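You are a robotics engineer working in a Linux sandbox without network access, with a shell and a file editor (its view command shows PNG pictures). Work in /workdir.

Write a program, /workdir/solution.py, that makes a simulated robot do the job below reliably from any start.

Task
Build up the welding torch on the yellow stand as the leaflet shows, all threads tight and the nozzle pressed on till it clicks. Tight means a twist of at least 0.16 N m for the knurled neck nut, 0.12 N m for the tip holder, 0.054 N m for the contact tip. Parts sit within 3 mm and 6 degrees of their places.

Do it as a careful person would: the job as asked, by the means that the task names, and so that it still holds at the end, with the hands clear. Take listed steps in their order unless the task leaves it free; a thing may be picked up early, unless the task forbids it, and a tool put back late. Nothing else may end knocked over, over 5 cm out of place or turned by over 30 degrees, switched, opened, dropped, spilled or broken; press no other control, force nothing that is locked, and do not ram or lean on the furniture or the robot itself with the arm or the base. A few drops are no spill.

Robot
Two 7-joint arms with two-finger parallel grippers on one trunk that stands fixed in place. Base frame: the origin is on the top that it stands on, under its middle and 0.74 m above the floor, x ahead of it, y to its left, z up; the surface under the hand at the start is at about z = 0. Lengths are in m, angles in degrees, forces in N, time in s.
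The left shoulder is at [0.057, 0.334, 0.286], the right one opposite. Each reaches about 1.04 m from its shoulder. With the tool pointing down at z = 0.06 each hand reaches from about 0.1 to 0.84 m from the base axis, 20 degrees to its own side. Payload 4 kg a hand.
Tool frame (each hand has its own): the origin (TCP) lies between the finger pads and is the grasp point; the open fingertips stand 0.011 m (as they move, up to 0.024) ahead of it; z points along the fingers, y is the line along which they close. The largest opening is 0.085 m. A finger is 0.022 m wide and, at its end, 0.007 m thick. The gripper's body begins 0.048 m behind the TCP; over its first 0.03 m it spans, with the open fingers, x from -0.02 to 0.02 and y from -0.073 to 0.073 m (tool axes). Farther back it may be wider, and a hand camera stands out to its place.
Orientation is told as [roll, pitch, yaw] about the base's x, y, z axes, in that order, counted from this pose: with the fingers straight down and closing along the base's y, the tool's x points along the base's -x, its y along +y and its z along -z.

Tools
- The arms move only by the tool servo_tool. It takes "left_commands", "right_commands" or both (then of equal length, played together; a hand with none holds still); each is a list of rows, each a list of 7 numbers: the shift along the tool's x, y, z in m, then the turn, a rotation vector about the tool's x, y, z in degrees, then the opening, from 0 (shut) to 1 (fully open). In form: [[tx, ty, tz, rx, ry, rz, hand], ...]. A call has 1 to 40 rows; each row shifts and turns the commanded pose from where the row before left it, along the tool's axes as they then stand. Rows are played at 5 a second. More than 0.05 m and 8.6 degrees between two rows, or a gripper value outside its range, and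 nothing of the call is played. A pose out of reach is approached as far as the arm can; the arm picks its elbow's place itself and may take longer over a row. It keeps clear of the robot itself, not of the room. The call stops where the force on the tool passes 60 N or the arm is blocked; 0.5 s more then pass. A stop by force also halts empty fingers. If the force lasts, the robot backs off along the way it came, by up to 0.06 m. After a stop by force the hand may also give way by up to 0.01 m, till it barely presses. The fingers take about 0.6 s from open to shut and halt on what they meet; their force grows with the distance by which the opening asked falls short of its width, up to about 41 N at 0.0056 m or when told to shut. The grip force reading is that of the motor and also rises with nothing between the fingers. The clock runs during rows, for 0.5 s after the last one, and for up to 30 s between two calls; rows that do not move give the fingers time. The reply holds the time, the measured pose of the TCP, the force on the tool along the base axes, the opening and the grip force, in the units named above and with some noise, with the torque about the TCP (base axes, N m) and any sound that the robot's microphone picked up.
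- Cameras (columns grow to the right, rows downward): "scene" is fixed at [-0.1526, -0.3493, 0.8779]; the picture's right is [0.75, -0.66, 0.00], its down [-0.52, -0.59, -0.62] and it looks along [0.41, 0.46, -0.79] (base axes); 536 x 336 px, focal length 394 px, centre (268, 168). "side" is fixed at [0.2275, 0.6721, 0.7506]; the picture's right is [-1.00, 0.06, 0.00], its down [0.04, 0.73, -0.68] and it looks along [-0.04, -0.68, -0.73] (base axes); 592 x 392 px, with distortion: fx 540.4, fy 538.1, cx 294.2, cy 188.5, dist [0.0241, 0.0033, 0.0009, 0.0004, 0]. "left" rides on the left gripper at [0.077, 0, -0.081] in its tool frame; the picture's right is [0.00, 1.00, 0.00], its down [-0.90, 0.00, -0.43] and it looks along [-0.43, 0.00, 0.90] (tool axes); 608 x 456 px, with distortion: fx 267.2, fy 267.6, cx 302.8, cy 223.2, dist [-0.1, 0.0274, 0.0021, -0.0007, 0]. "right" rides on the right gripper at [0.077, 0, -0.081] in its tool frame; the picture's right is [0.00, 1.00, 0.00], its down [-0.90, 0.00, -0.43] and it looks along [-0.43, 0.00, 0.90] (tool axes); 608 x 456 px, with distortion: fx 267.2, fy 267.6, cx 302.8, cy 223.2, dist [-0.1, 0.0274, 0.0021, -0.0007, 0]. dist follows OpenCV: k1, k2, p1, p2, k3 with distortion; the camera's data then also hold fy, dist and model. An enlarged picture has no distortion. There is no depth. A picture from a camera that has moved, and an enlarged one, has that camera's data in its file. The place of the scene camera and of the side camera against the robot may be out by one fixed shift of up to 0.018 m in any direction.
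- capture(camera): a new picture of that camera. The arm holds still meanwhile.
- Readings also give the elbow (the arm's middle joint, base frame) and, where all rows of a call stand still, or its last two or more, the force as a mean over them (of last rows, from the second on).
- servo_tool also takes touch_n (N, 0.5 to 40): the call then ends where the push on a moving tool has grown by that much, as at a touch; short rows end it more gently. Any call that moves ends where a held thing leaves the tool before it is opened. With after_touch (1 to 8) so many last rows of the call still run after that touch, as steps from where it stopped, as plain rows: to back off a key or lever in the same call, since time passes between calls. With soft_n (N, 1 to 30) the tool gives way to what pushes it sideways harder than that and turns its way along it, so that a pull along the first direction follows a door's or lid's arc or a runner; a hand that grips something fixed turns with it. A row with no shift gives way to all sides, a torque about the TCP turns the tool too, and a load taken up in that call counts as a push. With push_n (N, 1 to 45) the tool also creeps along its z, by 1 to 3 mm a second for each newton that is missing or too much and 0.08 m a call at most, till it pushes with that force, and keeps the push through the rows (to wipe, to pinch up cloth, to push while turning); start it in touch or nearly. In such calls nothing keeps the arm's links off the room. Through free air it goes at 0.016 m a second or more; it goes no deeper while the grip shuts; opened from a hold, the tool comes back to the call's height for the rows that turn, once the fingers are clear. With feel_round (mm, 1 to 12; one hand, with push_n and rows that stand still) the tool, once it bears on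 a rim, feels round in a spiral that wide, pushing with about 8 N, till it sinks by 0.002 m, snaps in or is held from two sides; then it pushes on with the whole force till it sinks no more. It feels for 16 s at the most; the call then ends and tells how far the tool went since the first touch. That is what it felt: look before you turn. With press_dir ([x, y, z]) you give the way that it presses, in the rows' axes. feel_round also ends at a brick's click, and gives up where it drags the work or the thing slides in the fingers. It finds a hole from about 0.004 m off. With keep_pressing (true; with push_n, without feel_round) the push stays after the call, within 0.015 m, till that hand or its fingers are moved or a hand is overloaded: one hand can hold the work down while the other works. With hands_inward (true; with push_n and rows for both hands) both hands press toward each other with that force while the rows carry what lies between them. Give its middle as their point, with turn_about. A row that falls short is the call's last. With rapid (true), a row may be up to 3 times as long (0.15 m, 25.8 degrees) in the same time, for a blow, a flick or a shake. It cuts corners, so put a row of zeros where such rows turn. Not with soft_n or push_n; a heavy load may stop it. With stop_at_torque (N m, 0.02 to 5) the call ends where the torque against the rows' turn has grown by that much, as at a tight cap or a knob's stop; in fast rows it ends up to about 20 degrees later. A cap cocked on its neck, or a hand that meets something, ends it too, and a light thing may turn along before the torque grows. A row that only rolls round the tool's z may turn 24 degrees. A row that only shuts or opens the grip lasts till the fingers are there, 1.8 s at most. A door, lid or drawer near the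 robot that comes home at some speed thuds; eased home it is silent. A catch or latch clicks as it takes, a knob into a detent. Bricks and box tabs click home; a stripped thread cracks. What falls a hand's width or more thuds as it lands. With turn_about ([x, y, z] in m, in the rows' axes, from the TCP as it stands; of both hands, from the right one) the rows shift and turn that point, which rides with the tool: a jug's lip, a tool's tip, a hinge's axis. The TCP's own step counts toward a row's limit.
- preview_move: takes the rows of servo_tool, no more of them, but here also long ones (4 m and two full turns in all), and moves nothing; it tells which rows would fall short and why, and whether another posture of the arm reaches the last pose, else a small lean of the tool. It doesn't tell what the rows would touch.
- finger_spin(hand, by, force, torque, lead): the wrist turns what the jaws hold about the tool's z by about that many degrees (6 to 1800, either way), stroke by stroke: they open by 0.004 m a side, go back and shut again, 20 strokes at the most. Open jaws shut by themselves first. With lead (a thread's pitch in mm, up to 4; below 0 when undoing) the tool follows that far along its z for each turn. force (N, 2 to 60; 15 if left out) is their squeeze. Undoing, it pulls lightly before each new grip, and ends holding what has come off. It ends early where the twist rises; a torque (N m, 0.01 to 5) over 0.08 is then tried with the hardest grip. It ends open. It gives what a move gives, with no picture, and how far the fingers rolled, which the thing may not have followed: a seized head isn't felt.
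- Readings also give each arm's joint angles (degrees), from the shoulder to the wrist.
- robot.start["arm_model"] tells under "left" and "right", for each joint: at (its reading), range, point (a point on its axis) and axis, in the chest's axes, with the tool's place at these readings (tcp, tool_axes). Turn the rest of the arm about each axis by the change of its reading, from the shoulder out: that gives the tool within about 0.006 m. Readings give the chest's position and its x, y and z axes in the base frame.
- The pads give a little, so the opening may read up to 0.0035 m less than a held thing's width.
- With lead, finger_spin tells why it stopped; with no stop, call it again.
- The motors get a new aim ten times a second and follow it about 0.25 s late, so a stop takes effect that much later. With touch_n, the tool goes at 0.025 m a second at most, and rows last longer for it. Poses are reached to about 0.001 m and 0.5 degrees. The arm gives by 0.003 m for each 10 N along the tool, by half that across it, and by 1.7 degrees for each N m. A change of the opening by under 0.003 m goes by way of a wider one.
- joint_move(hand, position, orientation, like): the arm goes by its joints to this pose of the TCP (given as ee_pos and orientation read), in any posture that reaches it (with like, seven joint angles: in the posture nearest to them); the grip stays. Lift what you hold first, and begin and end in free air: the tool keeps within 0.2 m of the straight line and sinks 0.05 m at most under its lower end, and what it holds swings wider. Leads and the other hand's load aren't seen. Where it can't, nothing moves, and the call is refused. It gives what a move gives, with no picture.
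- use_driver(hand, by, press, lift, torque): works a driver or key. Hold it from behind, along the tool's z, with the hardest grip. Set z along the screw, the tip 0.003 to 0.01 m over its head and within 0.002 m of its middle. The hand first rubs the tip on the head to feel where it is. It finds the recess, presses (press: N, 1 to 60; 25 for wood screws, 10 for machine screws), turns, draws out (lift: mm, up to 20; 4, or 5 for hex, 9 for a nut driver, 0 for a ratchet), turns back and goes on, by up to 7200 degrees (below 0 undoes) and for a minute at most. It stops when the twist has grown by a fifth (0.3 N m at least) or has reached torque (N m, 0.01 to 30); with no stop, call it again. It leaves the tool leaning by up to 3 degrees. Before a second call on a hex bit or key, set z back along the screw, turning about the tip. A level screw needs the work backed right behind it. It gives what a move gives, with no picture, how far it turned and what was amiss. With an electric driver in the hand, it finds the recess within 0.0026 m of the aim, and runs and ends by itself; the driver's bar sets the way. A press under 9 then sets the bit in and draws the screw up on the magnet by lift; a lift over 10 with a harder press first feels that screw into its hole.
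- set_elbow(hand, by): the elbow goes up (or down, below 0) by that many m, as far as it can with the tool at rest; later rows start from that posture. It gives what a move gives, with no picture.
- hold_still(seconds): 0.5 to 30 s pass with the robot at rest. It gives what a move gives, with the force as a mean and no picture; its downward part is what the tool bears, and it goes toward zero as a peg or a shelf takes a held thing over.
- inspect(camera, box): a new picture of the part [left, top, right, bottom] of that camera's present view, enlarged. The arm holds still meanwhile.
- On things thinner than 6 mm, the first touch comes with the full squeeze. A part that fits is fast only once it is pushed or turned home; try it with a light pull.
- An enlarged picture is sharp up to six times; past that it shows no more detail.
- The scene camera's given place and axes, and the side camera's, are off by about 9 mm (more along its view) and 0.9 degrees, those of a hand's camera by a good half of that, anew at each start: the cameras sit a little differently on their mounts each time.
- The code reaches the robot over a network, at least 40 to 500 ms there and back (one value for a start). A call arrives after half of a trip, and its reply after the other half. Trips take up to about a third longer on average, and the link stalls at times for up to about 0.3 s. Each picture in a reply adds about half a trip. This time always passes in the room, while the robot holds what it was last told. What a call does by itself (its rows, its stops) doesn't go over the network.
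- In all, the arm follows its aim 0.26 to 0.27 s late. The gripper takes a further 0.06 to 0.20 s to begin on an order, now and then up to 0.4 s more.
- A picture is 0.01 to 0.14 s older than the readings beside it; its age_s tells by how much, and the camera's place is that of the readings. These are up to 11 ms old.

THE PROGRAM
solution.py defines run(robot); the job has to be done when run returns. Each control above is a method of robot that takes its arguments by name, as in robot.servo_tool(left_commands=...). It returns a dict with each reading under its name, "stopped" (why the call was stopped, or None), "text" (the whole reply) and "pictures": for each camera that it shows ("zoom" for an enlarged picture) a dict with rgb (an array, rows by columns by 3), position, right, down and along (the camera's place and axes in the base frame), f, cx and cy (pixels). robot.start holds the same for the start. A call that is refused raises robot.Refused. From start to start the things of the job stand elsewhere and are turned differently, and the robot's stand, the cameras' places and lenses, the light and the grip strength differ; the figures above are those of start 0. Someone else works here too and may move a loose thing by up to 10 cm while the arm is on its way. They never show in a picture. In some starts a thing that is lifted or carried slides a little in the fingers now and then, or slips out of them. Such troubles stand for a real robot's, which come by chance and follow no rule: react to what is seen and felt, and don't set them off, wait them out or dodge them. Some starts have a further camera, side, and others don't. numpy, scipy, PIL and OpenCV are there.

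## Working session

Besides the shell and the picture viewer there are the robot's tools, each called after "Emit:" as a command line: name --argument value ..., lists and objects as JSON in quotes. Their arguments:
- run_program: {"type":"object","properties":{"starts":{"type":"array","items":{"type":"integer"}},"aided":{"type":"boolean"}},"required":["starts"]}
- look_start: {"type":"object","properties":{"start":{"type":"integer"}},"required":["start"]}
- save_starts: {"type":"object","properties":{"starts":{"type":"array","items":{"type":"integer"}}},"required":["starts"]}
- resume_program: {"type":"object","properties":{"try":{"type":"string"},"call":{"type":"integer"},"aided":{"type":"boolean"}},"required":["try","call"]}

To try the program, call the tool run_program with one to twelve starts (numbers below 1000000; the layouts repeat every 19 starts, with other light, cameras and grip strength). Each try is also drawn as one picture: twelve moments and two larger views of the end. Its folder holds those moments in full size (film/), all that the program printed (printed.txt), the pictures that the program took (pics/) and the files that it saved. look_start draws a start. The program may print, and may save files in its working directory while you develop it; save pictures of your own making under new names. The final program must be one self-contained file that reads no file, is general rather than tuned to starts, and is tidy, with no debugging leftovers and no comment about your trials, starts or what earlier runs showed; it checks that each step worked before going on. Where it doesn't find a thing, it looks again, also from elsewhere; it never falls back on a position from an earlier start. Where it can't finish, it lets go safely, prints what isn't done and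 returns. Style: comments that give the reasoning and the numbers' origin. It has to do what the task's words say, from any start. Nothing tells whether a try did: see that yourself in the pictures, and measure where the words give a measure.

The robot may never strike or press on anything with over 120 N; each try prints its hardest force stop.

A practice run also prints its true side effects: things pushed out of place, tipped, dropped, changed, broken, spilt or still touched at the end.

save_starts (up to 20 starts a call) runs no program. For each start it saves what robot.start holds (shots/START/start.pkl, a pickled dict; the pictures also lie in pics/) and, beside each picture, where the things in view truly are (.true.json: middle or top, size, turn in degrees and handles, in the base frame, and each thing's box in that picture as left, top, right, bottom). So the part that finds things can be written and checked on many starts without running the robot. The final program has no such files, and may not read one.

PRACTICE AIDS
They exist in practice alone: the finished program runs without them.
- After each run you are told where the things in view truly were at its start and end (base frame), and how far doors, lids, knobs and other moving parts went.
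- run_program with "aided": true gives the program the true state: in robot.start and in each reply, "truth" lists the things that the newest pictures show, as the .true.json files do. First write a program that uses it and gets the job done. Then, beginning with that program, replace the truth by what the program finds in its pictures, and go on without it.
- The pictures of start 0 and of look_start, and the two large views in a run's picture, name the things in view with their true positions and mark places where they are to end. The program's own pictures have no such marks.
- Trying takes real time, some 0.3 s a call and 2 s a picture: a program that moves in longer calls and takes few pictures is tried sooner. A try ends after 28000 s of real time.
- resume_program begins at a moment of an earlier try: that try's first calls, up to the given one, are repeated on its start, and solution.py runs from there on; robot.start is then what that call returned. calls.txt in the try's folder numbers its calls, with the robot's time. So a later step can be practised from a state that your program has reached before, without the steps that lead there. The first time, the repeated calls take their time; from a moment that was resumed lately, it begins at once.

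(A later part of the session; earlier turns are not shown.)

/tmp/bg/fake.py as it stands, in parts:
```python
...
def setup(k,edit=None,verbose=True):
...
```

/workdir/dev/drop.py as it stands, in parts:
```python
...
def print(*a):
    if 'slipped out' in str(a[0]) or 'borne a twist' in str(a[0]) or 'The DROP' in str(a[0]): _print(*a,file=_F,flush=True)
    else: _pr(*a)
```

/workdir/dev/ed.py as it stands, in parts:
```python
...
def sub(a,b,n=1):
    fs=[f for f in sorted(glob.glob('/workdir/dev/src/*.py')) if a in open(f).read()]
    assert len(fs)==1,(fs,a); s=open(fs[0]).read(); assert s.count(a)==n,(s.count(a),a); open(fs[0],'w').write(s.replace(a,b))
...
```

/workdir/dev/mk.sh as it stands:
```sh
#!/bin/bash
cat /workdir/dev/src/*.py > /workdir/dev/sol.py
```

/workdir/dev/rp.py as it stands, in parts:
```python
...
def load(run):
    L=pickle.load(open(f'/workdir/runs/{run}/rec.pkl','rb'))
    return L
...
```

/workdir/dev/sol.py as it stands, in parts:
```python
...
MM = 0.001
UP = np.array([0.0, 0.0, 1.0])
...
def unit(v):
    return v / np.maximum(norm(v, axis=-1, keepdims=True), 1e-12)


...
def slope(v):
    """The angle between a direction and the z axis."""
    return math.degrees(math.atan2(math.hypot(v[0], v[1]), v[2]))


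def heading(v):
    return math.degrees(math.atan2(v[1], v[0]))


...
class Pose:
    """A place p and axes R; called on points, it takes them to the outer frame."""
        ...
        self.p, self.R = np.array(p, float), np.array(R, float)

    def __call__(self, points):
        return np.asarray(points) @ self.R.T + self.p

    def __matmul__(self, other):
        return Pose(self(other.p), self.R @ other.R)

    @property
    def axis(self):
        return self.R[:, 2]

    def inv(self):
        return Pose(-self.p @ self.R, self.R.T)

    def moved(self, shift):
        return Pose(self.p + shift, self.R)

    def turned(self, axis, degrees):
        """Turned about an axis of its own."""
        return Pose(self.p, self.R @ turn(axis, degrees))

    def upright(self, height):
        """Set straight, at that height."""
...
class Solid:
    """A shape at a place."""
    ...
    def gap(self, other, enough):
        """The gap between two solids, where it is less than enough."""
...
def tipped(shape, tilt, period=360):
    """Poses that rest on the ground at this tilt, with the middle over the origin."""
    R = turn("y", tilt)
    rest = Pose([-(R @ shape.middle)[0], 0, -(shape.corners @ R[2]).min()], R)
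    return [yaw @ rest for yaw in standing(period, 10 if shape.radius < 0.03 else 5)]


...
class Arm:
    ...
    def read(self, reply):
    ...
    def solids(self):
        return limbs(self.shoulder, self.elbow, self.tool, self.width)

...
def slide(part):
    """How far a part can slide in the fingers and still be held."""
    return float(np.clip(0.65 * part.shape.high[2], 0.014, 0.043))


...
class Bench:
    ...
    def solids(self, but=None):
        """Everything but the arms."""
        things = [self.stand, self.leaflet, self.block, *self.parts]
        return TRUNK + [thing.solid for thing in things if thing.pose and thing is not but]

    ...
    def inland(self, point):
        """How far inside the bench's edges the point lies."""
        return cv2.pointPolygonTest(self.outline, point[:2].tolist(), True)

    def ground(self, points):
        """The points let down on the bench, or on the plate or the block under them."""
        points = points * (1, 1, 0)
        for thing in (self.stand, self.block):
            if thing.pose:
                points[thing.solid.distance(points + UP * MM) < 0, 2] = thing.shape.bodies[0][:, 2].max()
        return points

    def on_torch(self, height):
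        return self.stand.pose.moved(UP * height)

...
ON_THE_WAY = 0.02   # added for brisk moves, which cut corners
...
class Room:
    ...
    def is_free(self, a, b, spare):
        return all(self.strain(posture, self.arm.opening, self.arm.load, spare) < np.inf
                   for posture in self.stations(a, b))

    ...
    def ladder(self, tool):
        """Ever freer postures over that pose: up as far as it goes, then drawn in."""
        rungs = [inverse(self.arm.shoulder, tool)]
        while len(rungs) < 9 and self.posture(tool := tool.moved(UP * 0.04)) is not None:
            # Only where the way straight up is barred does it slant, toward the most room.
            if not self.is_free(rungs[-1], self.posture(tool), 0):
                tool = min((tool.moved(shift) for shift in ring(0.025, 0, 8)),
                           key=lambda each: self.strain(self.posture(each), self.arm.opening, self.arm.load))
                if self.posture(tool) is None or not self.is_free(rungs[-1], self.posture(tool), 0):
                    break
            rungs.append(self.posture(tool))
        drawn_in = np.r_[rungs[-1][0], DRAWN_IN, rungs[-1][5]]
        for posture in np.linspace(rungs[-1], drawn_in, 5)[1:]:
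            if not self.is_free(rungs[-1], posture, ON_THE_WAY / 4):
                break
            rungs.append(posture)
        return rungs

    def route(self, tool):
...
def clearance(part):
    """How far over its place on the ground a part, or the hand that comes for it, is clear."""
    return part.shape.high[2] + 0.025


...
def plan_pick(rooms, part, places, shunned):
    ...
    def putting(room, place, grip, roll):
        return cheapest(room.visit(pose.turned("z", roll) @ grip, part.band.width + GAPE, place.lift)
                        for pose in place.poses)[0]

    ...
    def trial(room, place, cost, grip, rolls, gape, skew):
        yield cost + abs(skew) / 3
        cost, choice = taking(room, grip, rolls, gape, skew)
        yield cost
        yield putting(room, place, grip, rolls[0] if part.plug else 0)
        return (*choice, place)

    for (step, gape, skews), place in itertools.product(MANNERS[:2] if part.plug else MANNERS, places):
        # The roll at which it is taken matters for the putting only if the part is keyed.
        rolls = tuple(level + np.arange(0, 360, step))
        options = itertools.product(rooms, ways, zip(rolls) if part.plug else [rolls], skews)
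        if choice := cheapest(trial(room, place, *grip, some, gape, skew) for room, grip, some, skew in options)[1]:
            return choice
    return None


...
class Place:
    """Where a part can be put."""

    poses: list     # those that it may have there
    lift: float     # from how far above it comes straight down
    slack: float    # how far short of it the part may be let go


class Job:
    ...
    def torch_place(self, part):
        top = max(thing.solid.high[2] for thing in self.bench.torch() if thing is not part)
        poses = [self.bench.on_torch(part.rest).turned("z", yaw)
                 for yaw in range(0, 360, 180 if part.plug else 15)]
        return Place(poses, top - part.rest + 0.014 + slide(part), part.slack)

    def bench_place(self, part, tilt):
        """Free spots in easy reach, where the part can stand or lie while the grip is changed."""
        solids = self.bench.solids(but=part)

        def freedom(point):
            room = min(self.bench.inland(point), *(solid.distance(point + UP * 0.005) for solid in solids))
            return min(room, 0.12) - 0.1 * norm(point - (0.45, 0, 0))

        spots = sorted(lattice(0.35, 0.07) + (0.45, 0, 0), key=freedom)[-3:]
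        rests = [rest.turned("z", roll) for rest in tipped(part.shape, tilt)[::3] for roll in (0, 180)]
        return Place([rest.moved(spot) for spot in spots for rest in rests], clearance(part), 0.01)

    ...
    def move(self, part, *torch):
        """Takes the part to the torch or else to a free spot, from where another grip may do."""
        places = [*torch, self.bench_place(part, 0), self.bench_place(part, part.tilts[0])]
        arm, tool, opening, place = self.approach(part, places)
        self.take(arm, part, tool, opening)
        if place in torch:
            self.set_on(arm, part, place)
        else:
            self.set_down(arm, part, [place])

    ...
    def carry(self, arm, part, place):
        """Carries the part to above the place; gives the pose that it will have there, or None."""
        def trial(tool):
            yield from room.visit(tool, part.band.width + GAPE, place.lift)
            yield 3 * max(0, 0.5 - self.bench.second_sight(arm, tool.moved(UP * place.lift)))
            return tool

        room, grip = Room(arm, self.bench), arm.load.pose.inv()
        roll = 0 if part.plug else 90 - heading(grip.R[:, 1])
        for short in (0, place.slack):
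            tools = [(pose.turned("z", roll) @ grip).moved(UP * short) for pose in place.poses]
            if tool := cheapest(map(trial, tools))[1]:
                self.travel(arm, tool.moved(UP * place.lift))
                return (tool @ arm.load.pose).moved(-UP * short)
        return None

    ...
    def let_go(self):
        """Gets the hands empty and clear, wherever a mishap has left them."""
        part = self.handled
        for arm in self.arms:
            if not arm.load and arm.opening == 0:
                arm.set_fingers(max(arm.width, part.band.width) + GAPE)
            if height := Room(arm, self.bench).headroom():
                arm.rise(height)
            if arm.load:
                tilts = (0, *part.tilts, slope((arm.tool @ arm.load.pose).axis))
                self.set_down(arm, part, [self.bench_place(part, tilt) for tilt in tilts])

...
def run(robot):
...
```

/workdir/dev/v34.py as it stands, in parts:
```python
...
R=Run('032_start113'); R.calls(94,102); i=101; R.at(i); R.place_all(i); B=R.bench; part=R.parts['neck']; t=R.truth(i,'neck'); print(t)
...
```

```bash
cd /workdir/dev; cat fake.py f6.py ed.py wrap.py drop.py
```

```text
"""Kinematic stand-in for the robot with perfect vision: tests plans and logic."""
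import sys,time
from u import *
import sol
from sol import *
from tr import truth
STANDS=json.load(open('/workdir/dev/stands.json'))
def rpy(R): return Rotation.from_matrix(R@FINGERS_DOWN).as_euler('xyz',degrees=True)
class Fake:
    class Refused(Exception): pass
    def __init__(s,k,edit=None):
        s.start=st=pickle.load(open(f'/workdir/shots/{k}/start.pkl','rb')); s.t=0; s.calls=0;s.pics=0
        T={**truth(k+19),**truth(k)}; p,y=STANDS[str(k)]
        s.parts={p.name:p for p in make_parts()}
        s.true={'stand':Pose(p).turned('z',y)}
        for n,t in T.items():
            c=np.array(t['centre'])
            if t['tilt']>45: s.true[n]=Pose(c*(1,1,0)).turned('z',{9:122,10:60}[k])@tipped(s.parts[n].shape,90)[0]
            else: s.true[n]=Pose([*c[:2],t['foot_top_z'][0]]).turned('z',t['yaw'])
        if 'nylon block' not in s.true:
            N=s.true['torch neck']; s.true['nylon block']=min((N@Pose((d,0,-0.01)) for d in(-.03,.03)),key=lambda P:norm(P.p-p))
        if edit: edit(s)
        s.tool={n:Pose(st[n+'_ee_pos'],FINGERS_DOWN) for n in('left','right')}; s.w={'left':.085,'right':.085}; s.held={}; s.turn={}
    def reply(s,stopped=None,**k):
        r={'stopped':stopped,**k}; s.calls+=1
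        for n,T in s.tool.items():
            q=inverse(SHOULDERS[n],T); assert q is not None,'out of reach'
            r|={n+'_wrist_force':[0,0,0],n+'_torque':[0,0,s.tq(n)],n+'_ee_pos':T.p,n+'_orientation':rpy(T.R),n+'_width':s.w[n],n+'_elbow':forward(SHOULDERS[n],q)[0]}
        return r
    def tq(s,n):
        if n not in s.held or not s.held[n][2]: return 0
        m=s.held[n][0]; return max(0,s.turn.get(m,0)-s.parts[m].thread)*0.02
    def hold_still(s,seconds): s.t+=seconds; return s.reply()
    def joint_move(s,hand,position,orientation,like):
        s.tool[hand]=Pose(position,Rotation.from_euler('xyz',orientation,degrees=True).as_matrix()@FINGERS_DOWN); s.t+=3; return s.reply()
    def servo_tool(s,left_commands=None,right_commands=None,touch_n=None,stop_at_torque=None,**kw):
        n='left' if left_commands else 'right'; s.t+=0.8; S=s.true['stand'].p
        for row in left_commands or right_commands:
            row=np.array(row); assert norm(row[:3])<=0.05 and norm(row[3:6])<=8.6 and 0<=row[6]<=1
            s.t+=0.2; old=s.tool[n]; T=s.tool[n]=old@Pose(row[:3],rotation(np.radians(row[3:6]))); w=row[6]*.085
            if abs(w-s.w[n])>0.001 and not (w==0 and n in s.held): s.t+=0.6
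            if w>0:
                s.w[n]=w; s.held.pop(n,None)
                if touch_n and touch_n>15 and T.p[2]<0.268: s.true['gas nozzle']=Pose(S+UP*0.175); return s.reply('touch',heard='snap')
            elif n not in s.held:
                s.w[n]=0
                d={m:Solid(p.shape,s.true[m]).distance(T([[x,0,z] for x in np.linspace(-.011,.011,12) for z in (0,0.01,0.018,0.022)])).min() for m,p in s.parts.items()}
                c=[m for m in d if d[m]<-0.001]
                if c: m=c[-1]; s.parts[m].upended=slope(s.true[m].axis)>135; s.held[n]=(m,T.inv()@s.true[m],norm((s.true[m].p-S)[:2])<0.005); s.w[n]=((s.held[n][2] and s.parts[m].flats) or s.parts[m].band).width
            else:
                m,L,on=s.held[n]; P=s.true[m]=T@L; p=s.parts[m]
                if on:
                    s.turn[m]=s.turn.get(m,0)-np.degrees(rotvec(T.R@old.R.T)[2])
                    if stop_at_torque and s.turn[m]>(p.rest-p.seat)/p.pitch*360: return s.reply('torque')
                elif touch_n and T.p[2]<old.p[2]:
                    under=(p.rest if norm((P.p-S)[:2])<0.0015 else p.rim)-P.p[2] if norm((P.p-S)[:2])<0.005 else -P(p.shape.corners)[:,2].min()
                    if under>0: s.tool[n]=T.moved(UP*under); s.true[m]=s.tool[n]@L; return s.reply('touch')
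        return s.reply()
def setup(k,edit=None,verbose=True):
    F=Fake(k,edit)
    def see(self,thing):
        F.pics+=1; thing.pose=F.true[thing.name]; return True
    Bench.spot=lambda self,c,thing,*a: see(self,thing)
    Bench.find=lambda self,thing,v: see(self,thing)
    def close_ups(self,part,pose,d): n=min(2,len(self.watchers(part,pose))); F.pics+=n; F.looks+=str(n); return [part.__class__ and type("V",(),{"pose":Pose((0,0,1))})]*min(n,1)
    Bench.close_ups=close_ups
    sol.locate=lambda v,part,*a: Fit(F.true[part.name],[1],1,1,1)
    def overlook(self,c): self.outline=np.float32(F.true['stand']([[-.64,-.3,0],[.64,-.3,0],[.64,.55,0],[-.64,.55,0]])[:,:2])
    Bench.overlook=overlook
    def look(self,c,*a): F.pics+=1; F.looks=getattr(F,'looks','')+c.name[0]; c.calibrated=c.name!='side'; return object()
    Bench.look=look
    sol.sweep=lambda v,t,poses,o:poses
    sol.fit=lambda v,t,p,*a,**k:Fit(p,[1],1,1,1); sol.reconcile=lambda s,p,pl:(p,0)
    return F
def lean(part,tool):
    g=part.pose.inv()@tool; return round(np.degrees(np.arctan2(g.R[2,0],-g.R[2,2])))
_pp,_ps=sol.plan_pick,sol.plan_strokes
def pp(rooms,part,place,*sh):
    t=time.time(); c=_pp(rooms,part,place,*sh); t=time.time()-t
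    if len(rooms)>1 or not c: print(f'[{part.name.split()[-1]}',f'{c[0].name[0]} {lean(part,c[1])} z{c[1].p[2]*1e3:.0f}'+' narrow'*bool(c[2]<part.band.width+.009)+' P'*place.index(c[3]) if c else 'NONE',f'{t:.0f}s]',end=' '); return c
def ps(rooms,part,lift):
    t=time.time(); c=_ps(rooms,part,lift); t=time.time()-t
    print(f'<{c[0].name[0]} {lean(part,c[1])} arc {c[2]} {t:.0f}s>' if c else '<NONE>',end=' '); return c
sol.plan_pick,sol.plan_strokes=pp,ps
sol.print=lambda *a: None if a[0].endswith(('is on.','N m.')) else print('\n  ',*a,end=' ')
if __name__=='__main__':
    sol.ATTEMPTS=3
    for k in map(int,sys.argv[1:]):
        F=setup(k); t=time.time(); print('##',k,end=' '); sol.run(F); print(F.looks,f'sim {F.t:.0f} calls {F.calls} pics {F.pics} cpu {time.time()-t:.0f}',flush=True)
"""random fallen parts in the kinematic stand-in: does the planning always find a way?"""
from fake import *
import io,contextlib
sol.ATTEMPTS=3
seed0,n=int(sys.argv[1]),int(sys.argv[2])
for seed in range(seed0,seed0+n):
    rng=np.random.default_rng(seed); k=seed%19
    if k==9: continue
    F=setup(k); t=time.time(); _m=Job.mount; notes=[]
    def mount(self,part):
        S=F.true['stand'].p; P=F.true[part.name].p; B=self.bench
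        for _ in range(200):
            spot=(S+(P-S)*rng.random()+rng.normal(0,0.04,3))*(1,1,0); tilt=rng.choice([0,*part.tilts[:2 if 'nut' in part.name or 'insul' in part.name else 1]])
            pose=(Pose().turned('z',rng.random()*360)@tipped(part.shape,tilt,1)[0]).turned('z',rng.random()*360*bool(part.plug)).moved(B.ground(spot[None])[0])
            if all(s.gap(Solid(part.shape,pose.moved(UP*MM)),0.01)>0 for s in B.solids(but=part)) and B.inland(spot)>0.02: break
        F.true[part.name]=part.pose=pose; buf=io.StringIO()
        try:
            with contextlib.redirect_stdout(buf): _m(self,part)
            ok=True
        except Trouble as e: ok=False
        if not ok or '\n' in buf.getvalue():
            print(seed,'L',k,part.name,'OK' if ok else 'FAIL',tilt,'rel stand',F.true['stand'].inv()(pose(part.shape.middle)).round(3),'gaps',[(j,round(g*1e3)) for j,s in enumerate(B.solids(but=part)) if (g:=s.gap(Solid(part.shape,pose),0.04))<0.04],' '.join(buf.getvalue().split())[:170],flush=True)
        if not ok:
            F.held.clear(); F.true[part.name]=part.pose=B.on_torch(part.seat)
            for a in self.arms: a.load=None; a.opening=WIDEST; F.w[a.name]=WIDEST; F.tool[a.name]=forward(a.shoulder,a.aside)[1]
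            for a in self.arms: a.read(F.reply())
        notes.append(ok)
    Job.mount=mount; Job.fasten=lambda s,p:F.true.__setitem__(p.name,s.bench.on_torch(p.seat)) or setattr(p,'pose',F.true[p.name])
    sol.print=lambda *a: None if a[0].endswith(('is on.','N m.','up.')) else print('\n  ',*a,end=' ')
    sol.run(F); Job.mount=_m; print(f'done {seed} {sum(notes)}/{len(notes)} {time.time()-t:.0f}s',flush=True)
import glob
def sub(a,b,n=1):
    fs=[f for f in sorted(glob.glob('/workdir/dev/src/*.py')) if a in open(f).read()]
    assert len(fs)==1,(fs,a); s=open(fs[0]).read(); assert s.count(a)==n,(s.count(a),a); open(fs[0],'w').write(s.replace(a,b))
def between(f,a,b,new):
    f=glob.glob(f'/workdir/dev/src/{f}*')[0]
    s=open(f).read(); i=s.index(a); j=s.index(b,i) if b else len(s); open(f,'w').write(s[:i]+new+s[j:])


# ======== DEV WRAPPER (not part of the final program)
import pickle as _pk, time as _tm, traceback as _tb
np.set_printoptions(precision=4,suppress=True,linewidth=170)
_F=open('log.txt','w'); _print=print; _T0=_tm.time(); _CAP=3000
def print(*a):
    _print(*a,file=_F,flush=True)
    if str(a[0]).startswith(('The ','Giv','real')) and not a[0].endswith('is on.'): _print(*a)
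_TRUTH={}; _LOG=[]; _T=[0]
class _Rec:
    def __init__(s,robot):
        s.robot=robot; s.start=robot.start; s.Refused=robot.Refused; s.note('start',{},robot.start)
    def note(s,name,k,r):
        for t in r.get('truth',[]): _TRUTH[t['name']]=t
        _T[0]=r.get('time',_T[0])
        r=dict(r); r['pictures']={c:{**p,'rgb':cv2.imencode('.png',np.ascontiguousarray(p['rgb']))[1]} for c,p in r.get('pictures',{}).items()}
        _LOG.append((name,k,r))
    def __getattr__(s,name):
        def call(**k):
            assert _tm.time()-_T0<_CAP,'dev time cap'
            try: r=getattr(s.robot,name)(**k)
            except s.robot.Refused as e:
                print('   REFUSED',name,e); _LOG.append((name,k,str(e))); raise
            s.note(name,k,r)
            extra=[l for l in r['text'].split('\n') if not l.startswith(('left_','right_','chest','time')) and 'joints allow' not in l]
            if name not in('capture','inspect') and (extra or name=='set_elbow'):
                h=k.get('hand') or ('left' if 'left_commands' in k else 'right')
                print(f'   #{len(_LOG)-1} t{_T[0]:.0f}',name[:5],h[0],r[h+'_ee_pos'],'F',r[h+'_wrist_force'],'T',r[h+'_torque'],'w',r[h+'_width'],' '.join(extra).replace('the force on the tool changed by as much as was asked','TOUCH').split('; the comm')[0].replace('stopped in ','').replace(' (right hand)','').replace(' (left hand)','')[:90])
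            return r
        return call
_fit=fit; _FITS=[]
def fit(views,thing,*a,**k):
    f=_fit(views,thing,*a,**k); _FITS.append(f); f.views=views; return f
def _trace(cls,name):
    old=getattr(cls,name)
    def new(self,*a,**k):
        del _FITS[:]; t=_tm.process_time(); r=old(self,*a,**k); thing=next(x for x in a if isinstance(x,Thing))
        fs=sorted(_FITS,key=lambda f:-f.merit); tr=_TRUTH.get(thing.name)
        if fs:
            P=(a[0].tool@a[0].load.pose) if name=='measure_held' else r; f=min(fs,key=lambda f:norm(f.pose.p-P.p)) if P else fs[0]; ok=P and norm(f.pose.p-P.p)<1e-6; f=f if ok else fs[0]; m=f.pose(thing.shape.middle); alt=[g.merit for g in fs if abs(slope(g.pose.axis)-slope(f.pose.axis))>30]
            print(f' #{len(_LOG)-1} t{_T[0]:.0f} {name.replace("measure_held","held")[:4]} {thing.name.split()[-1]}','+'.join(v.camera.name[:2] for v in f.views),'OK' if ok else 'NO',f's{f.support:.2f} sh{f.share:.2f} c{f.tint:.2f} alt{max(alt,default=0):.2f}',m,f'tilt{slope(f.pose.axis):.1f}',
                  f"err {np.round((m-tr['centre'])*1e3,1)} T{tr['tilt']}" if tr else '',f'{_tm.process_time()-t:.1f}s')
            _HOOK(name,thing,f,r)
        return r
    setattr(cls,name,new)
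_HOOK=lambda *a:None
_trace(Bench,'recognise'); _trace(Bench,'measure_held'); _trace(Bench,'measure_on_torch')
def _lean(part,tool):
    g=part.pose.inv()@tool; return round(np.degrees(np.arctan2(g.R[2,0],-g.R[2,2])))
_pp,_ps=plan_pick,plan_strokes
def plan_pick(rooms,part,*a):
    c=_pp(rooms,part,*a); print('PLAN',part.name,f'{c[0].name} lean {_lean(part,c[1])} {c[1].p} q {inverse(c[0].shoulder,c[1]).round()}' if c else 'NONE'); return c
def plan_strokes(rooms,part,*a):
    c=_ps(rooms,part,*a); print('STROKES',f'{c[0].name} lean {_lean(part,c[1])} z {c[1].p[2]:.4f} arc {c[2]}' if c else 'NONE'); return c
_cal=Job.calibrate
def _cal2(self):
    _cal(self); print('CAL',self.bench.stand.pose.p,round(heading(self.bench.stand.pose.R[:,0]),2),*[f'\n    {c.name} {np.round(c.mount.p*1e3,1)} {np.round(np.degrees(rotvec(c.mount.R)),2)}' for c in self.bench.cameras])
Job.calibrate=_cal2
_run=run
def run(robot):
    t=_tm.time()
    try: _run(_Rec(robot))
    except Exception as e: _tb.print_exc(file=_F); _print('EXC',repr(e))
    finally:
        _pk.dump(_LOG,open('rec.pkl','wb')); print(f'real {_tm.time()-t:.0f} cpu {_tm.process_time():.0f} sim {_T[0]} calls {len(_LOG)}')

# ======== DEV: lets go of parts on the way, to exercise the recovery
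_JOB=[]; _ji=Job.__init__
def _ji2(self,robot):
    _ji(self,robot); _JOB.append(self); global _RNG,_DROP
    _RNG=np.random.default_rng(int(abs(robot.start['left_ee_pos'][0])*1e4+abs(robot.start['right_ee_pos'][1])*1e7)+_SEED)
    _DROP={p.name:_RNG.choice(['rise','way','way']) for p in self.bench.parts if _RNG.random()<_P}
Job.__init__=_ji2
_SEED=0; _P=0.65
_ga=_Rec.__getattr__
def _ga2(s,name):
    call=_ga(s,name)
    if name!='servo_tool': return call
    def new(**k):
        job=_JOB[0]; arm=job.arms['right_commands' in k]; key=arm.name+'_commands'; rows=k[key]; mode=_DROP.get(job.handled.name)
        if arm.load and mode and len(k)==1 and (mode=='rise' or _tb.extract_stack()[-4].name=='travel'):
            del _DROP[job.handled.name]; n=int(_RNG.integers(min(3,len(rows)-2),len(rows)-1)); w=(arm.width+0.004)/WIDEST
            k[key]=(rows[:n]+[r[:6]+[w] for r in rows[n:n+2]])[:37]+[[0]*6+[w],[0]*7,[0]*7]
            r=call(**k); print('The DROP',job.handled.name,mode,r[arm.name+'_ee_pos']); return r
        return call(**k)
    return new
_Rec.__getattr__=_ga2
_pr=print
def print(*a):
    if 'slipped out' in str(a[0]) or 'borne a twist' in str(a[0]) or 'The DROP' in str(a[0]): _print(*a,file=_F,flush=True)
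    else: _pr(*a)
```

```bash
cd /workdir/dev; export OMP_NUM_THREADS=1 OPENBLAS_NUM_THREADS=1; cp -r src src_bak_0130; python3 - <<'E'
from ed import *
sub('''        for posture in np.linspace(rungs[-1], drawn_in, 5)[1:]:
            if not self.is_free(rungs[-1], posture, ON_THE_WAY / 4):
                break
            rungs.append(posture)
        return rungs
''','''        while True:
            # All joints go at once or, where that is barred, the first one that is free to.
            step = unit(drawn_in - rungs[-1]) * min(25, norm(drawn_in - rungs[-1]))
            for some in (step, *np.diag(step)):
                if norm(some) > 2 and self.is_free(rungs[-1], rungs[-1] + some, ON_THE_WAY / 4):
                    rungs.append(rungs[-1] + some)
                    break
            else:
                return rungs
''')
sub("yield putting(room, place, grip, rolls[0] if part.plug else 0)","yield putting(room, place, grip, rolls[0] if place.keyed else 0)")
sub('''        # The roll at which it is taken matters for the putting only if the part is keyed.
        rolls = tuple(level + np.arange(0, 360, step))
        options = itertools.product(rooms, ways, zip(rolls) if part.plug else [rolls], skews)
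''','''        rolls = tuple(level + np.arange(0, 360, step))
        options = itertools.product(rooms, ways, zip(rolls) if place.keyed else [rolls], skews)
''')
sub('''    slack: float    # how far short of it the part may be let go
''','''    slack: float    # how far short of it the part may be let go
    keyed: bool     # whether the part's roll matters there
''')
sub("top - part.rest + 0.014 + slide(part), part.slack)","top - part.rest + 0.014 + slide(part), part.slack, bool(part.plug))")
sub("for rest in rests], clearance(part), 0.01)","for rest in rests], clearance(part), 0.01, False)")
sub("roll = 0 if part.plug else 90 - heading(grip.R[:, 1])","roll = 0 if place.keyed else 90 - heading(grip.R[:, 1])")
sub("def bench_place(self, part, tilt):","def bench_place(self, part, tilt, count=3):")
sub("key=freedom)[-3:]","key=freedom)[-count:]")
sub("[self.bench_place(part, tilt) for tilt in tilts]","[self.bench_place(part, tilt, count) for count in (3, 20) for tilt in tilts]")
E
./mk.sh; python3 v34.py | tail -12 | cut -c1-420
cat > f7.py <<'E'
"""one random fallen part (name) in the kinematic stand-in"""
from fake import *
import io,contextlib
sol.ATTEMPTS=5
name,seed0,n=sys.argv[1],int(sys.argv[2]),int(sys.argv[3])
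class End(Exception): pass
for seed in range(seed0,seed0+n):
    rng=np.random.default_rng(seed); k=seed%19
    if k==9: continue
    F=setup(k); t=time.time(); _m=Job.mount
    def mount(self,part):
        S=F.true['stand'].p; P=F.true[part.name].p; B=self.bench
        if not part.name.endswith(name): F.true[part.name]=part.pose=B.on_torch(part.seat); return
        for _ in range(200):
            spot=(S+(P-S)*rng.random()+rng.normal(0,0.04,3))*(1,1,0); tilt=part.tilts[0]
            pose=(Pose().turned('z',rng.random()*360)@tipped(part.shape,tilt,1)[0]).turned('z',rng.random()*360*bool(part.plug)).moved(B.ground(spot[None])[0])
            if all(s.gap(Solid(part.shape,pose.moved(UP*MM)),0.02)>0.012 for s in B.solids(but=part)) and B.inland(spot)>0.02: break
        F.true[part.name]=part.pose=pose; buf=io.StringIO(); t=time.time()
        try:
            with contextlib.redirect_stdout(buf): _m(self,part)
            ok=True
        except Trouble as e: ok=False
        print(seed,'L',k,'OK' if ok else 'FAIL',pose(part.shape.middle)[:2].round(2),[(j,round(g*1e3)) for j,s in enumerate(B.solids(but=part)) if (g:=s.gap(Solid(part.shape,pose),0.04))<0.04],' '.join(buf.getvalue().replace(name+' ','').split())[:150],f'{time.time()-t:.0f}s',flush=True)
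        raise End
    Job.mount=mount
    sol.print=lambda *a: None if a[0].endswith(('is on.','N m.','up.')) else print('\n  ',*a,end=' ')
    try: sol.run(F)
    except End: pass
    Job.mount=_m
E
timeout 500 python3 f7.py neck 0 19 > /tmp/a.txt 2>&1 & timeout 500 python3 f7.py neck 19 19 > /tmp/b.txt 2>&1; wait; cat /tmp/a.txt /tmp/b.txt
```

```text
<sol.Pose object at 0x7f587a932f30>
0 [array([0.24, 0.  , 0.  ]), array([0.24, 0.  , 0.  ]), array([0.31, 0.14, 0.  ]), array([0.31, 0.14, 0.  ]), array([0.31, 0.07, 0.  ]), array([0.31, 0.07, 0.  ])] None
travel to [0.307 0.135 0.164] [ 0.07  0.12 -0.99] [62. 32. 92. -0. 49.  3.]
[array([62., 32., 92., -0., 49.,  3.]), array([62., 29., 88., -0., 55.,  3.]), array([62., 27., 84., -0., 62.,  3.]), array([62., 25., 79., -0., 68.,  3.]), array([62., 24., 73., -0., 75.,  2.]), array([62., 24., 66., -0., 82.,  2.]), array([62., 24., 58., -0., 90.,  2.]), array([62., 26., 49., -0., 98.,  2.]), array([ 62.,  28.,  36.,  -0., 108.,   2.]), array([62., 14., 55., -0., 99.,  2.]), array([62., -1., 73., -
[[], [], [], [], [], [(2, -33)], []]
34
92 [array([0.19, 0.  , 0.01]), array([ 0.29, -0.  ,  0.01]), array([0.26, 0.14, 0.01]), array([0.36, 0.14, 0.01]), array([0.26, 0.07, 0.01]), array([0.36, 0.07, 0.01])] <sol.Pose object at 0x7f587a9469f0>
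travel to [0.307 0.135 0.164] [ 0.07  0.12 -0.99] [62. 32. 91. -0. 49.  3.]
[array([62., 32., 91., -0., 49.,  3.]), array([62., 29., 88., -0., 55.,  3.]), array([62., 27., 84., -0., 62.,  3.]), array([62., 25., 79., -0., 68.,  3.]), array([62., 24., 73., -0., 75.,  2.]), array([62., 24., 66., -0., 82.,  2.]), array([62., 24., 58., -0., 90.,  2.]), array([62., 26., 48., -0., 98.,  2.]), array([ 62.,  29.,  36.,  -0., 108.,   2.]), array([62., 14., 54., -0., 99.,  2.]), array([62., -0., 73., -
[[], [], [], [], [], [(2, -33)], []]
34
92.09998093424372 [array([0.19, 0.  , 0.01]), array([ 0.29, -0.  ,  0.01]), array([0.26, 0.14, 0.01]), array([0.36, 0.14, 0.01]), array([0.26, 0.07, 0.01]), array([0.36, 0.07, 0.01])] <sol.Pose object at 0x7f587a96ae70>
0 L 0 OK [ 0.14 -0.14] [(3, 31), (8, 16)] [r -70 z33 5s] 6s
1 L 1 OK [ 0.3  -0.24] [(3, 32), (5, 13)] [r -60 z32 4s] 4s
2 L 2 OK [ 0.58 -0.01] [(5, 30)] [r -30 z25 2s] 2s
3 L 3 OK [ 0.26 -0.22] [(3, 14)] [l -40 z30 3s] 3s
4 L 4 OK [ 0.17 -0.29] [(5, 35), (9, 20)] [l -90 z31 P P 8s] [l 70 z32 P 12s] [l 10 z70 13s] 35s
5 L 5 OK [ 0.6  -0.08] [(5, 14)] [r -60 z30 1s] 1s
6 L 6 OK [ 0.28 -0.36] [(5, 14)] [r 50 z29 P 6s] [r -10 z70 16s] 23s
7 L 7 OK [ 0.23 -0.38] [(5, 23)] [l -100 z32 P P 10s] [r -70 z33 1s] 13s
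8 L 8 OK [ 0.65 -0.26] [] [r 70 z30 1s] 1s
10 L 10 OK [ 0.57 -0.16] [(5, 16)] [r 50 z28 2s] 2s
11 L 11 OK [ 0.73 -0.06] [(5, 16), (6, 14)] [r -40 z27 1s] 2s
12 L 12 OK [ 0.29 -0.3 ] [(3, 20), (8, 26)] [r -50 z31 2s] 2s
13 L 13 OK [ 0.56 -0.03] [(3, 25), (5, 32)] [l 50 z32 2s] 2s
14 L 14 OK [ 0.85 -0.08] [(5, 29), (6, 39)] [l -40 z30 2s] 2s
15 L 15 OK [ 0.24 -0.18] [(5, 13)] [l 50 z29 3s] 4s
16 L 16 OK [ 0.29 -0.33] [(4, 34), (8, 21)] [r 80 z32 P 10s] [l -10 z70 11s] 22s
17 L 17 OK [0.4  0.16] [(3, 36), (5, 18), (8, 32)] [r -60 z30 2s] 3s
18 L 18 OK [ 0.79 -0.09] [(5, 24)] [l -50 z28 2s] 2s
19 L 0 OK [ 0.2  -0.21] [(8, 27)] [l -40 z27 2s] 3s
20 L 1 OK [ 0.15 -0.3 ] [(2, 15), (5, 29)] [l 60 z32 3s] 3s
21 L 2 OK [ 0.54 -0.11] [(3, 19)] [r -40 z27 2s] 3s
22 L 3 OK [ 0.18 -0.32] [(2, 19), (5, 38)] [l -90 z31 P P 10s] [r -50 z29 4s] 14s
23 L 4 OK [ 0.17 -0.41] [(2, 30), (5, 18)] [r 50 z29 P 5s] [r 10 z70 15s] 21s
24 L 5 OK [ 0.56 -0.03] [] [l 50 z29 2s] 2s
25 L 6 OK [ 0.21 -0.55] [(5, 25)] [r -100 z28 2s] 2s
26 L 7 OK [ 0.15 -0.22] [(3, 29)] [l 70 z33 P 7s] [l 10 z70 8s] 15s
27 L 8 OK [ 0.81 -0.28] [(5, 21)] [r 100 z29 P P 4s] [r -80 z29 2s] 7s
29 L 10 OK [ 0.55 -0.23] [] [r -30 z25 2s] 2s
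30 L 11 OK [ 0.68 -0.07] [(6, 25), (10, 38)] [l -50 z31 3s] 3s
31 L 12 OK [ 0.17 -0.43] [(5, 20)] [r 50 z29 P 4s] [r -10 z70 17s] 22s
32 L 13 OK [ 0.57 -0.06] [(5, 29)] [l -40 z27 2s] 3s
33 L 14 OK [ 0.83 -0.07] [(5, 17)] [r -110 z33 P P 4s] [r 50 z29 2s] 7s
34 L 15 OK [ 0.24 -0.18] [(5, 37)] [l 50 z31 3s] 4s
35 L 16 OK [ 0.32 -0.38] [(5, 15), (8, 33)] [l -40 z29 4s] 5s
36 L 17 OK [0.45 0.18] [(3, 34), (5, 17), (7, 37), (8, 31)] [l 60 z30 1s] 1s
37 L 18 OK [ 0.71 -0.12] [] [l -50 z29 2s] 2s
```

```bash
cd /workdir/dev; export OMP_NUM_THREADS=1 OPENBLAS_NUM_THREADS=1; grep -h "PLAN torch neck" ../runs/0[123]*/log.txt | awk '{print $4,$5,$6}' | sort | uniq -c | tr '\n' ';'; python3 - <<'E'
from ed import *
sub('''        places = [*torch, self.bench_place(part, 0), self.bench_place(part, part.tilts[0])]
''','''        places = [*torch, *(self.bench_place(part, tilt) for tilt in part.steady)]
''')
sub('''                tilts = (0, *part.tilts, slope((arm.tool @ arm.load.pose).axis))
''','''                tilts = (*part.steady, *part.tilts[1:], slope((arm.tool @ arm.load.pose).axis))
''')
sub('''    @property
    def waist(self):
''','''    @property
    def steady(self):
        """The tilts at which it is best set down; a plug is too small a foot to stand on."""
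        return self.tilts[:1] if self.plug else (0, self.tilts[0])

    @property
    def waist(self):
''')
E
./mk.sh; sed -i 's/for seed in range(seed0,seed0+n):/for seed in ([int(x) for x in sys.argv[4:]] or range(seed0,seed0+n)):/' f7.py
timeout 550 python3 f7.py neck 0 0 4 6 16 23 26 31 42 44 45 50 54 61 63 64 69 73 80 82 83 88 92 99 101 102 107 111 > /tmp/a.txt 2>&1 & timeout 550 python3 f7.py neck 114 57 > /tmp/b.txt 2>&1; wait; cat /tmp/a.txt /tmp/b.txt | grep -E "FAIL|P |NONE|The"; cat /tmp/a.txt /tmp/b.txt | wc -l
```

```text
     35 NONE  ;     10 left lean -10;      2 left lean -30;      1 left lean -60;      4 left lean -70;      7 left lean 10;      1 left lean 20;      1 left lean 40;      1 left lean 50;      1 left lean 70;     23 right lean -10;      1 right lean -120;      3 right lean -20;      2 right lean -30;      1 right lean -40;      1 right lean -60;      1 right lean -70;      1 right lean -80;      2 right lean 0;      9 right lean 10;      2 right lean 100;      1 right lean 20;      9 right lean 30;      2 right lean 50;4 L 4 OK [ 0.17 -0.29] [(5, 35), (9, 20)] [l -90 z31 P 7s] [l -70 z30 P 8s] [l -50 z29 2s] 19s
6 L 6 OK [ 0.28 -0.36] [(5, 14)] [r 50 z29 P 7s] [r -50 z29 2s] 10s
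16 L 16 OK [ 0.29 -0.33] [(4, 34), (8, 21)] [l -90 z31 P 9s] [r -70 z30 3s] 13s
23 L 4 OK [ 0.17 -0.41] [(2, 30), (5, 18)] [r 50 z32 P 5s] [r -30 z25 1s] 8s
26 L 7 OK [ 0.15 -0.22] [(3, 29)] [l 70 z33 P 8s] [r -60 z30 2s] 11s
31 L 12 OK [ 0.17 -0.43] [(5, 20)] [r 50 z29 P 6s] [r -30 z25 2s] 10s
42 L 4 OK [ 0.18 -0.3 ] [(2, 28), (5, 30), (8, 26), (9, 32)] [r 50 z32 P 8s] [r -30 z25 1s] 11s
45 L 7 OK [ 0.25 -0.29] [(5, 21), (10, 38)] [l -80 z29 P 11s] [l -70 z30 P 8s] [r -50 z32 3s] 23s
54 L 16 OK [ 0.27 -0.37] [(10, 17)] [l -80 z32 P 8s] [l -50 z29 2s] 11s
69 L 12 OK [ 0.26 -0.28] [(3, 27), (8, 20), (10, 32)] [l -60 z30 P 11s] [l -40 z27 1s] 14s
73 L 16 OK [ 0.29 -0.37] [(4, 38), (10, 35)] [r 70 z30 P 7s] [r -40 z27 2s] 10s
80 L 4 OK [ 0.22 -0.29] [(8, 26)] [l -90 z31 P 10s] [l -70 z30 P 9s] [l -50 z29 2s] 24s
101 L 6 OK [ 0.15 -0.43] [(2, 28), (5, 22)] [l -70 z33 P 7s] [l -30 z28 2s] 11s
111 L 16 OK [ 0.31 -0.38] [(4, 39), (5, 27)] [l -80 z32 P 7s] [l -50 z29 2s] 10s
30
```

```bash
cd /workdir/dev; tail -5 /tmp/b.txt; tail -3 /tmp/a.txt
```

```text
102 L 7 OK [ 0.33 -0.14] [(3, 24)] [r -70 z33 7s] 7s
107 L 12 OK [ 0.3  -0.32] [(3, 37), (8, 36)] [l -40 z27 3s] 3s
111 L 16 OK [ 0.31 -0.38] [(4, 39), (5, 27)] [l -80 z32 P 7s] [l -50 z29 2s] 10s
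```

```bash
cd /workdir/dev; wc -l /tmp/a.txt /tmp/b.txt; cut -c1-60 /tmp/a.txt | head -40; ps aux | grep python | head; free -m
```

```text
  30 /tmp/a.txt
   0 /tmp/b.txt
  30 total
4 L 4 OK [ 0.17 -0.29] [(5, 35), (9, 20)] [l -90 z31 P 7s] [
6 L 6 OK [ 0.28 -0.36] [(5, 14)] [r 50 z29 P 7s] [r -50 z29 
16 L 16 OK [ 0.29 -0.33] [(4, 34), (8, 21)] [l -90 z31 P 9s]
23 L 4 OK [ 0.17 -0.41] [(2, 30), (5, 18)] [r 50 z32 P 5s] [
26 L 7 OK [ 0.15 -0.22] [(3, 29)] [l 70 z33 P 8s] [r -60 z30
31 L 12 OK [ 0.17 -0.43] [(5, 20)] [r 50 z29 P 6s] [r -30 z2
42 L 4 OK [ 0.18 -0.3 ] [(2, 28), (5, 30), (8, 26), (9, 32)]
44 L 6 OK [ 0.25 -0.29] [(8, 24), (9, 27), (10, 31)] [l -40 
45 L 7 OK [ 0.25 -0.29] [(5, 21), (10, 38)] [l -80 z29 P 11s
/workdir/dev/fake.py:58: UserWarning: Gimbal lock detected. 
  return s.reply()
/workdir/dev/fake.py:57: UserWarning: Gimbal lock detected. 
  if under>0: s.tool[n]=T.moved(UP*under); s.true[m]=s.tool[
50 L 12 OK [ 0.32 -0.41] [(5, 17)] [r -90 z30 4s] 4s
54 L 16 OK [ 0.27 -0.37] [(10, 17)] [l -80 z32 P 8s] [l -50 
61 L 4 OK [ 0.25 -0.27] [(8, 15)] [l -40 z27 2s] 3s
63 L 6 OK [ 0.31 -0.4 ] [(5, 22)] [l -40 z27 2s] 2s
64 L 7 OK [ 0.33 -0.25] [(4, 15), (5, 31)] [l -70 z30 2s] 2s
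69 L 12 OK [ 0.26 -0.28] [(3, 27), (8, 20), (10, 32)] [l -60
73 L 16 OK [ 0.29 -0.37] [(4, 38), (10, 35)] [r 70 z30 P 7s]
80 L 4 OK [ 0.22 -0.29] [(8, 26)] [l -90 z31 P 10s] [l -70 z
82 L 6 OK [ 0.17 -0.38] [(2, 30), (5, 25)] [r -60 z32 2s] 3s
83 L 7 OK [ 0.27 -0.29] [(5, 29), (10, 34)] [r -90 z31 4s] 4
88 L 12 OK [ 0.25 -0.28] [(3, 21), (8, 23)] [l -80 z29 3s] 3
92 L 16 OK [ 0.19 -0.28] [(2, 31), (3, 28), (8, 21)] [l -70 
99 L 4 OK [ 0.22 -0.29] [(8, 28)] [l -90 z31 2s] 3s
101 L 6 OK [ 0.15 -0.43] [(2, 28), (5, 22)] [l -70 z33 P 7s]
102 L 7 OK [ 0.33 -0.14] [(3, 24)] [r -70 z33 7s] 7s
107 L 12 OK [ 0.3  -0.32] [(3, 37), (8, 36)] [l -40 z27 3s] 
111 L 16 OK [ 0.31 -0.38] [(4, 39), (5, 27)] [l -80 z32 P 7s
agent     8696  0.0  0.0   7696  3224 ?        SN   00:54   0:00 timeout 3600 python -W ignore f6.py 8 45
agent     9249  0.0  0.0   4320  2612 ?        S    01:38   0:00 grep python
               total        used        free      shared  buff/cache   available
Mem:            3984         717        3203          13         304        3267
Swap:              0           0           0
```

```bash
cd /workdir/dev; export OMP_NUM_THREADS=1 OPENBLAS_NUM_THREADS=1; tail -n +26 /tmp/f6a.txt | cut -c1-220; kill 8702; timeout 100 python3 -c "
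import faulthandler,sys; faulthandler.dump_traceback_later(60,exit=True); sys.argv=['f7','neck','114','1']; exec(open('f7.py').read())" 2>&1 | tail -20
```

```text
done 33 7/7 13s
done 34 7/7 48s
35 L 16 insulator FAIL 180 rel stand [-0.117 -0.052  0.007] gaps [] [insulator r 170 z29 P P 3s] [insulator l 90 z30 P P 0s] [insulator l 90 z30 P P 0s]
35 L 16 tip holder FAIL 97 rel stand [0.11  0.004 0.008] gaps [(3, 23)] [holder l 90 z27 P P 1s] [holder l 90 z27 P P 1s] [holder l 90 z27 P P 1s]
done 35 5/7 40s
36 L 17 tip holder FAIL 97 rel stand [0.078 0.011 0.008] gaps [(3, 9)] [holder NONE 15s] [holder NONE 15s] [tip l 0 z33 2s] [tip l 0 z33 2s] [holder NONE 14s] [holder NONE 39s] [holder NONE 110s] The tip holder: it does 
Timeout (0:01:00)!
Thread 0x00007f663c8a1780 (most recent call first):
  File "/workdir/dev/sol.py", line ??? in inv
  <invalid frame>
```

```bash
cd /workdir/dev; export OMP_NUM_THREADS=1 OPENBLAS_NUM_THREADS=1; cat > st.py <<'E'
import signal,sys,traceback,os
def h(s,f):
    print(' > '.join(f'{x.name}:{x.lineno}' for x in traceback.extract_stack(f)[2:16]),file=sys.stderr,flush=True); signal.alarm(20)
signal.signal(signal.SIGALRM,h); signal.alarm(20); sys.argv=sys.argv[1:]; exec(open(sys.argv[0]).read())
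E
timeout 130 python3 -W ignore st.py f7.py neck 114 1 2>&1 | tail -20 & timeout 130 python3 -W ignore st.py f6.py 35 1 > /tmp/a.txt 2>&1; wait; cat /tmp/a.txt | cut -c1-250
```

```text
run:2106 > build:1638 > mount:20 > mount:1826 > move:1875 > approach:1886 > pp:79 > plan_pick:1410 > cheapest:1203 > trial:1402 > taking:1397 > cheapest:1203 > reaching:1391 > visit:1288
run:2106 > build:1638 > mount:20 > mount:1826 > move:1875 > approach:1886 > pp:79 > plan_pick:1410 > cheapest:1203 > trial:1402 > taking:1397 > cheapest:1203 > reaching:1391 > visit:1288
run:2106 > build:1638 > mount:20 > mount:1826 > move:1875 > approach:1886 > pp:79 > plan_pick:1410 > cheapest:1203 > trial:1402 > taking:1397 > cheapest:1203 > reaching:1391 > visit:1286
run:2106 > build:1638 > mount:20 > mount:1826 > move:1875 > approach:1886 > pp:79 > plan_pick:1410 > cheapest:1203 > trial:1402 > taking:1397 > cheapest:1203 > reaching:1391 > visit:1288
run:2106 > build:1638 > mount:20 > mount:1826 > move:1875 > approach:1886 > pp:79 > plan_pick:1410 > cheapest:1203 > trial:1402 > taking:1397 > cheapest:1203 > reaching:1391 > visit:1288
run:2106 > build:1638 > mount:20 > mount:1826 > move:1875 > approach:1886 > pp:79 > plan_pick:1410 > cheapest:1203 > trial:1402 > taking:1397 > cheapest:1203 > reaching:1391 > visit:1288
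run:2106 > build:1638 > mount:18 > mount:1826 > move:1875 > approach:1886 > pp:79 > plan_pick:1410 > cheapest:1203 > trial:1402 > taking:1397 > cheapest:1203 > reaching:1391 > visit:1286
35 L 16 insulator FAIL 180 rel stand [-0.117 -0.052  0.007] gaps [] [insulator r 170 z29 P P 3s] [insulator l 90 z30 P P 0s] [insulator l 90 z30 P P 0s]
35 L 16 tip holder FAIL 97 rel stand [0.11  0.004 0.008] gaps [(3, 23)] [holder l 90 z27 P P 1s] [holder l 90 z27 P P 0s] [holder l 90 z27 P P 0s]
done 35 5/7 37s
```

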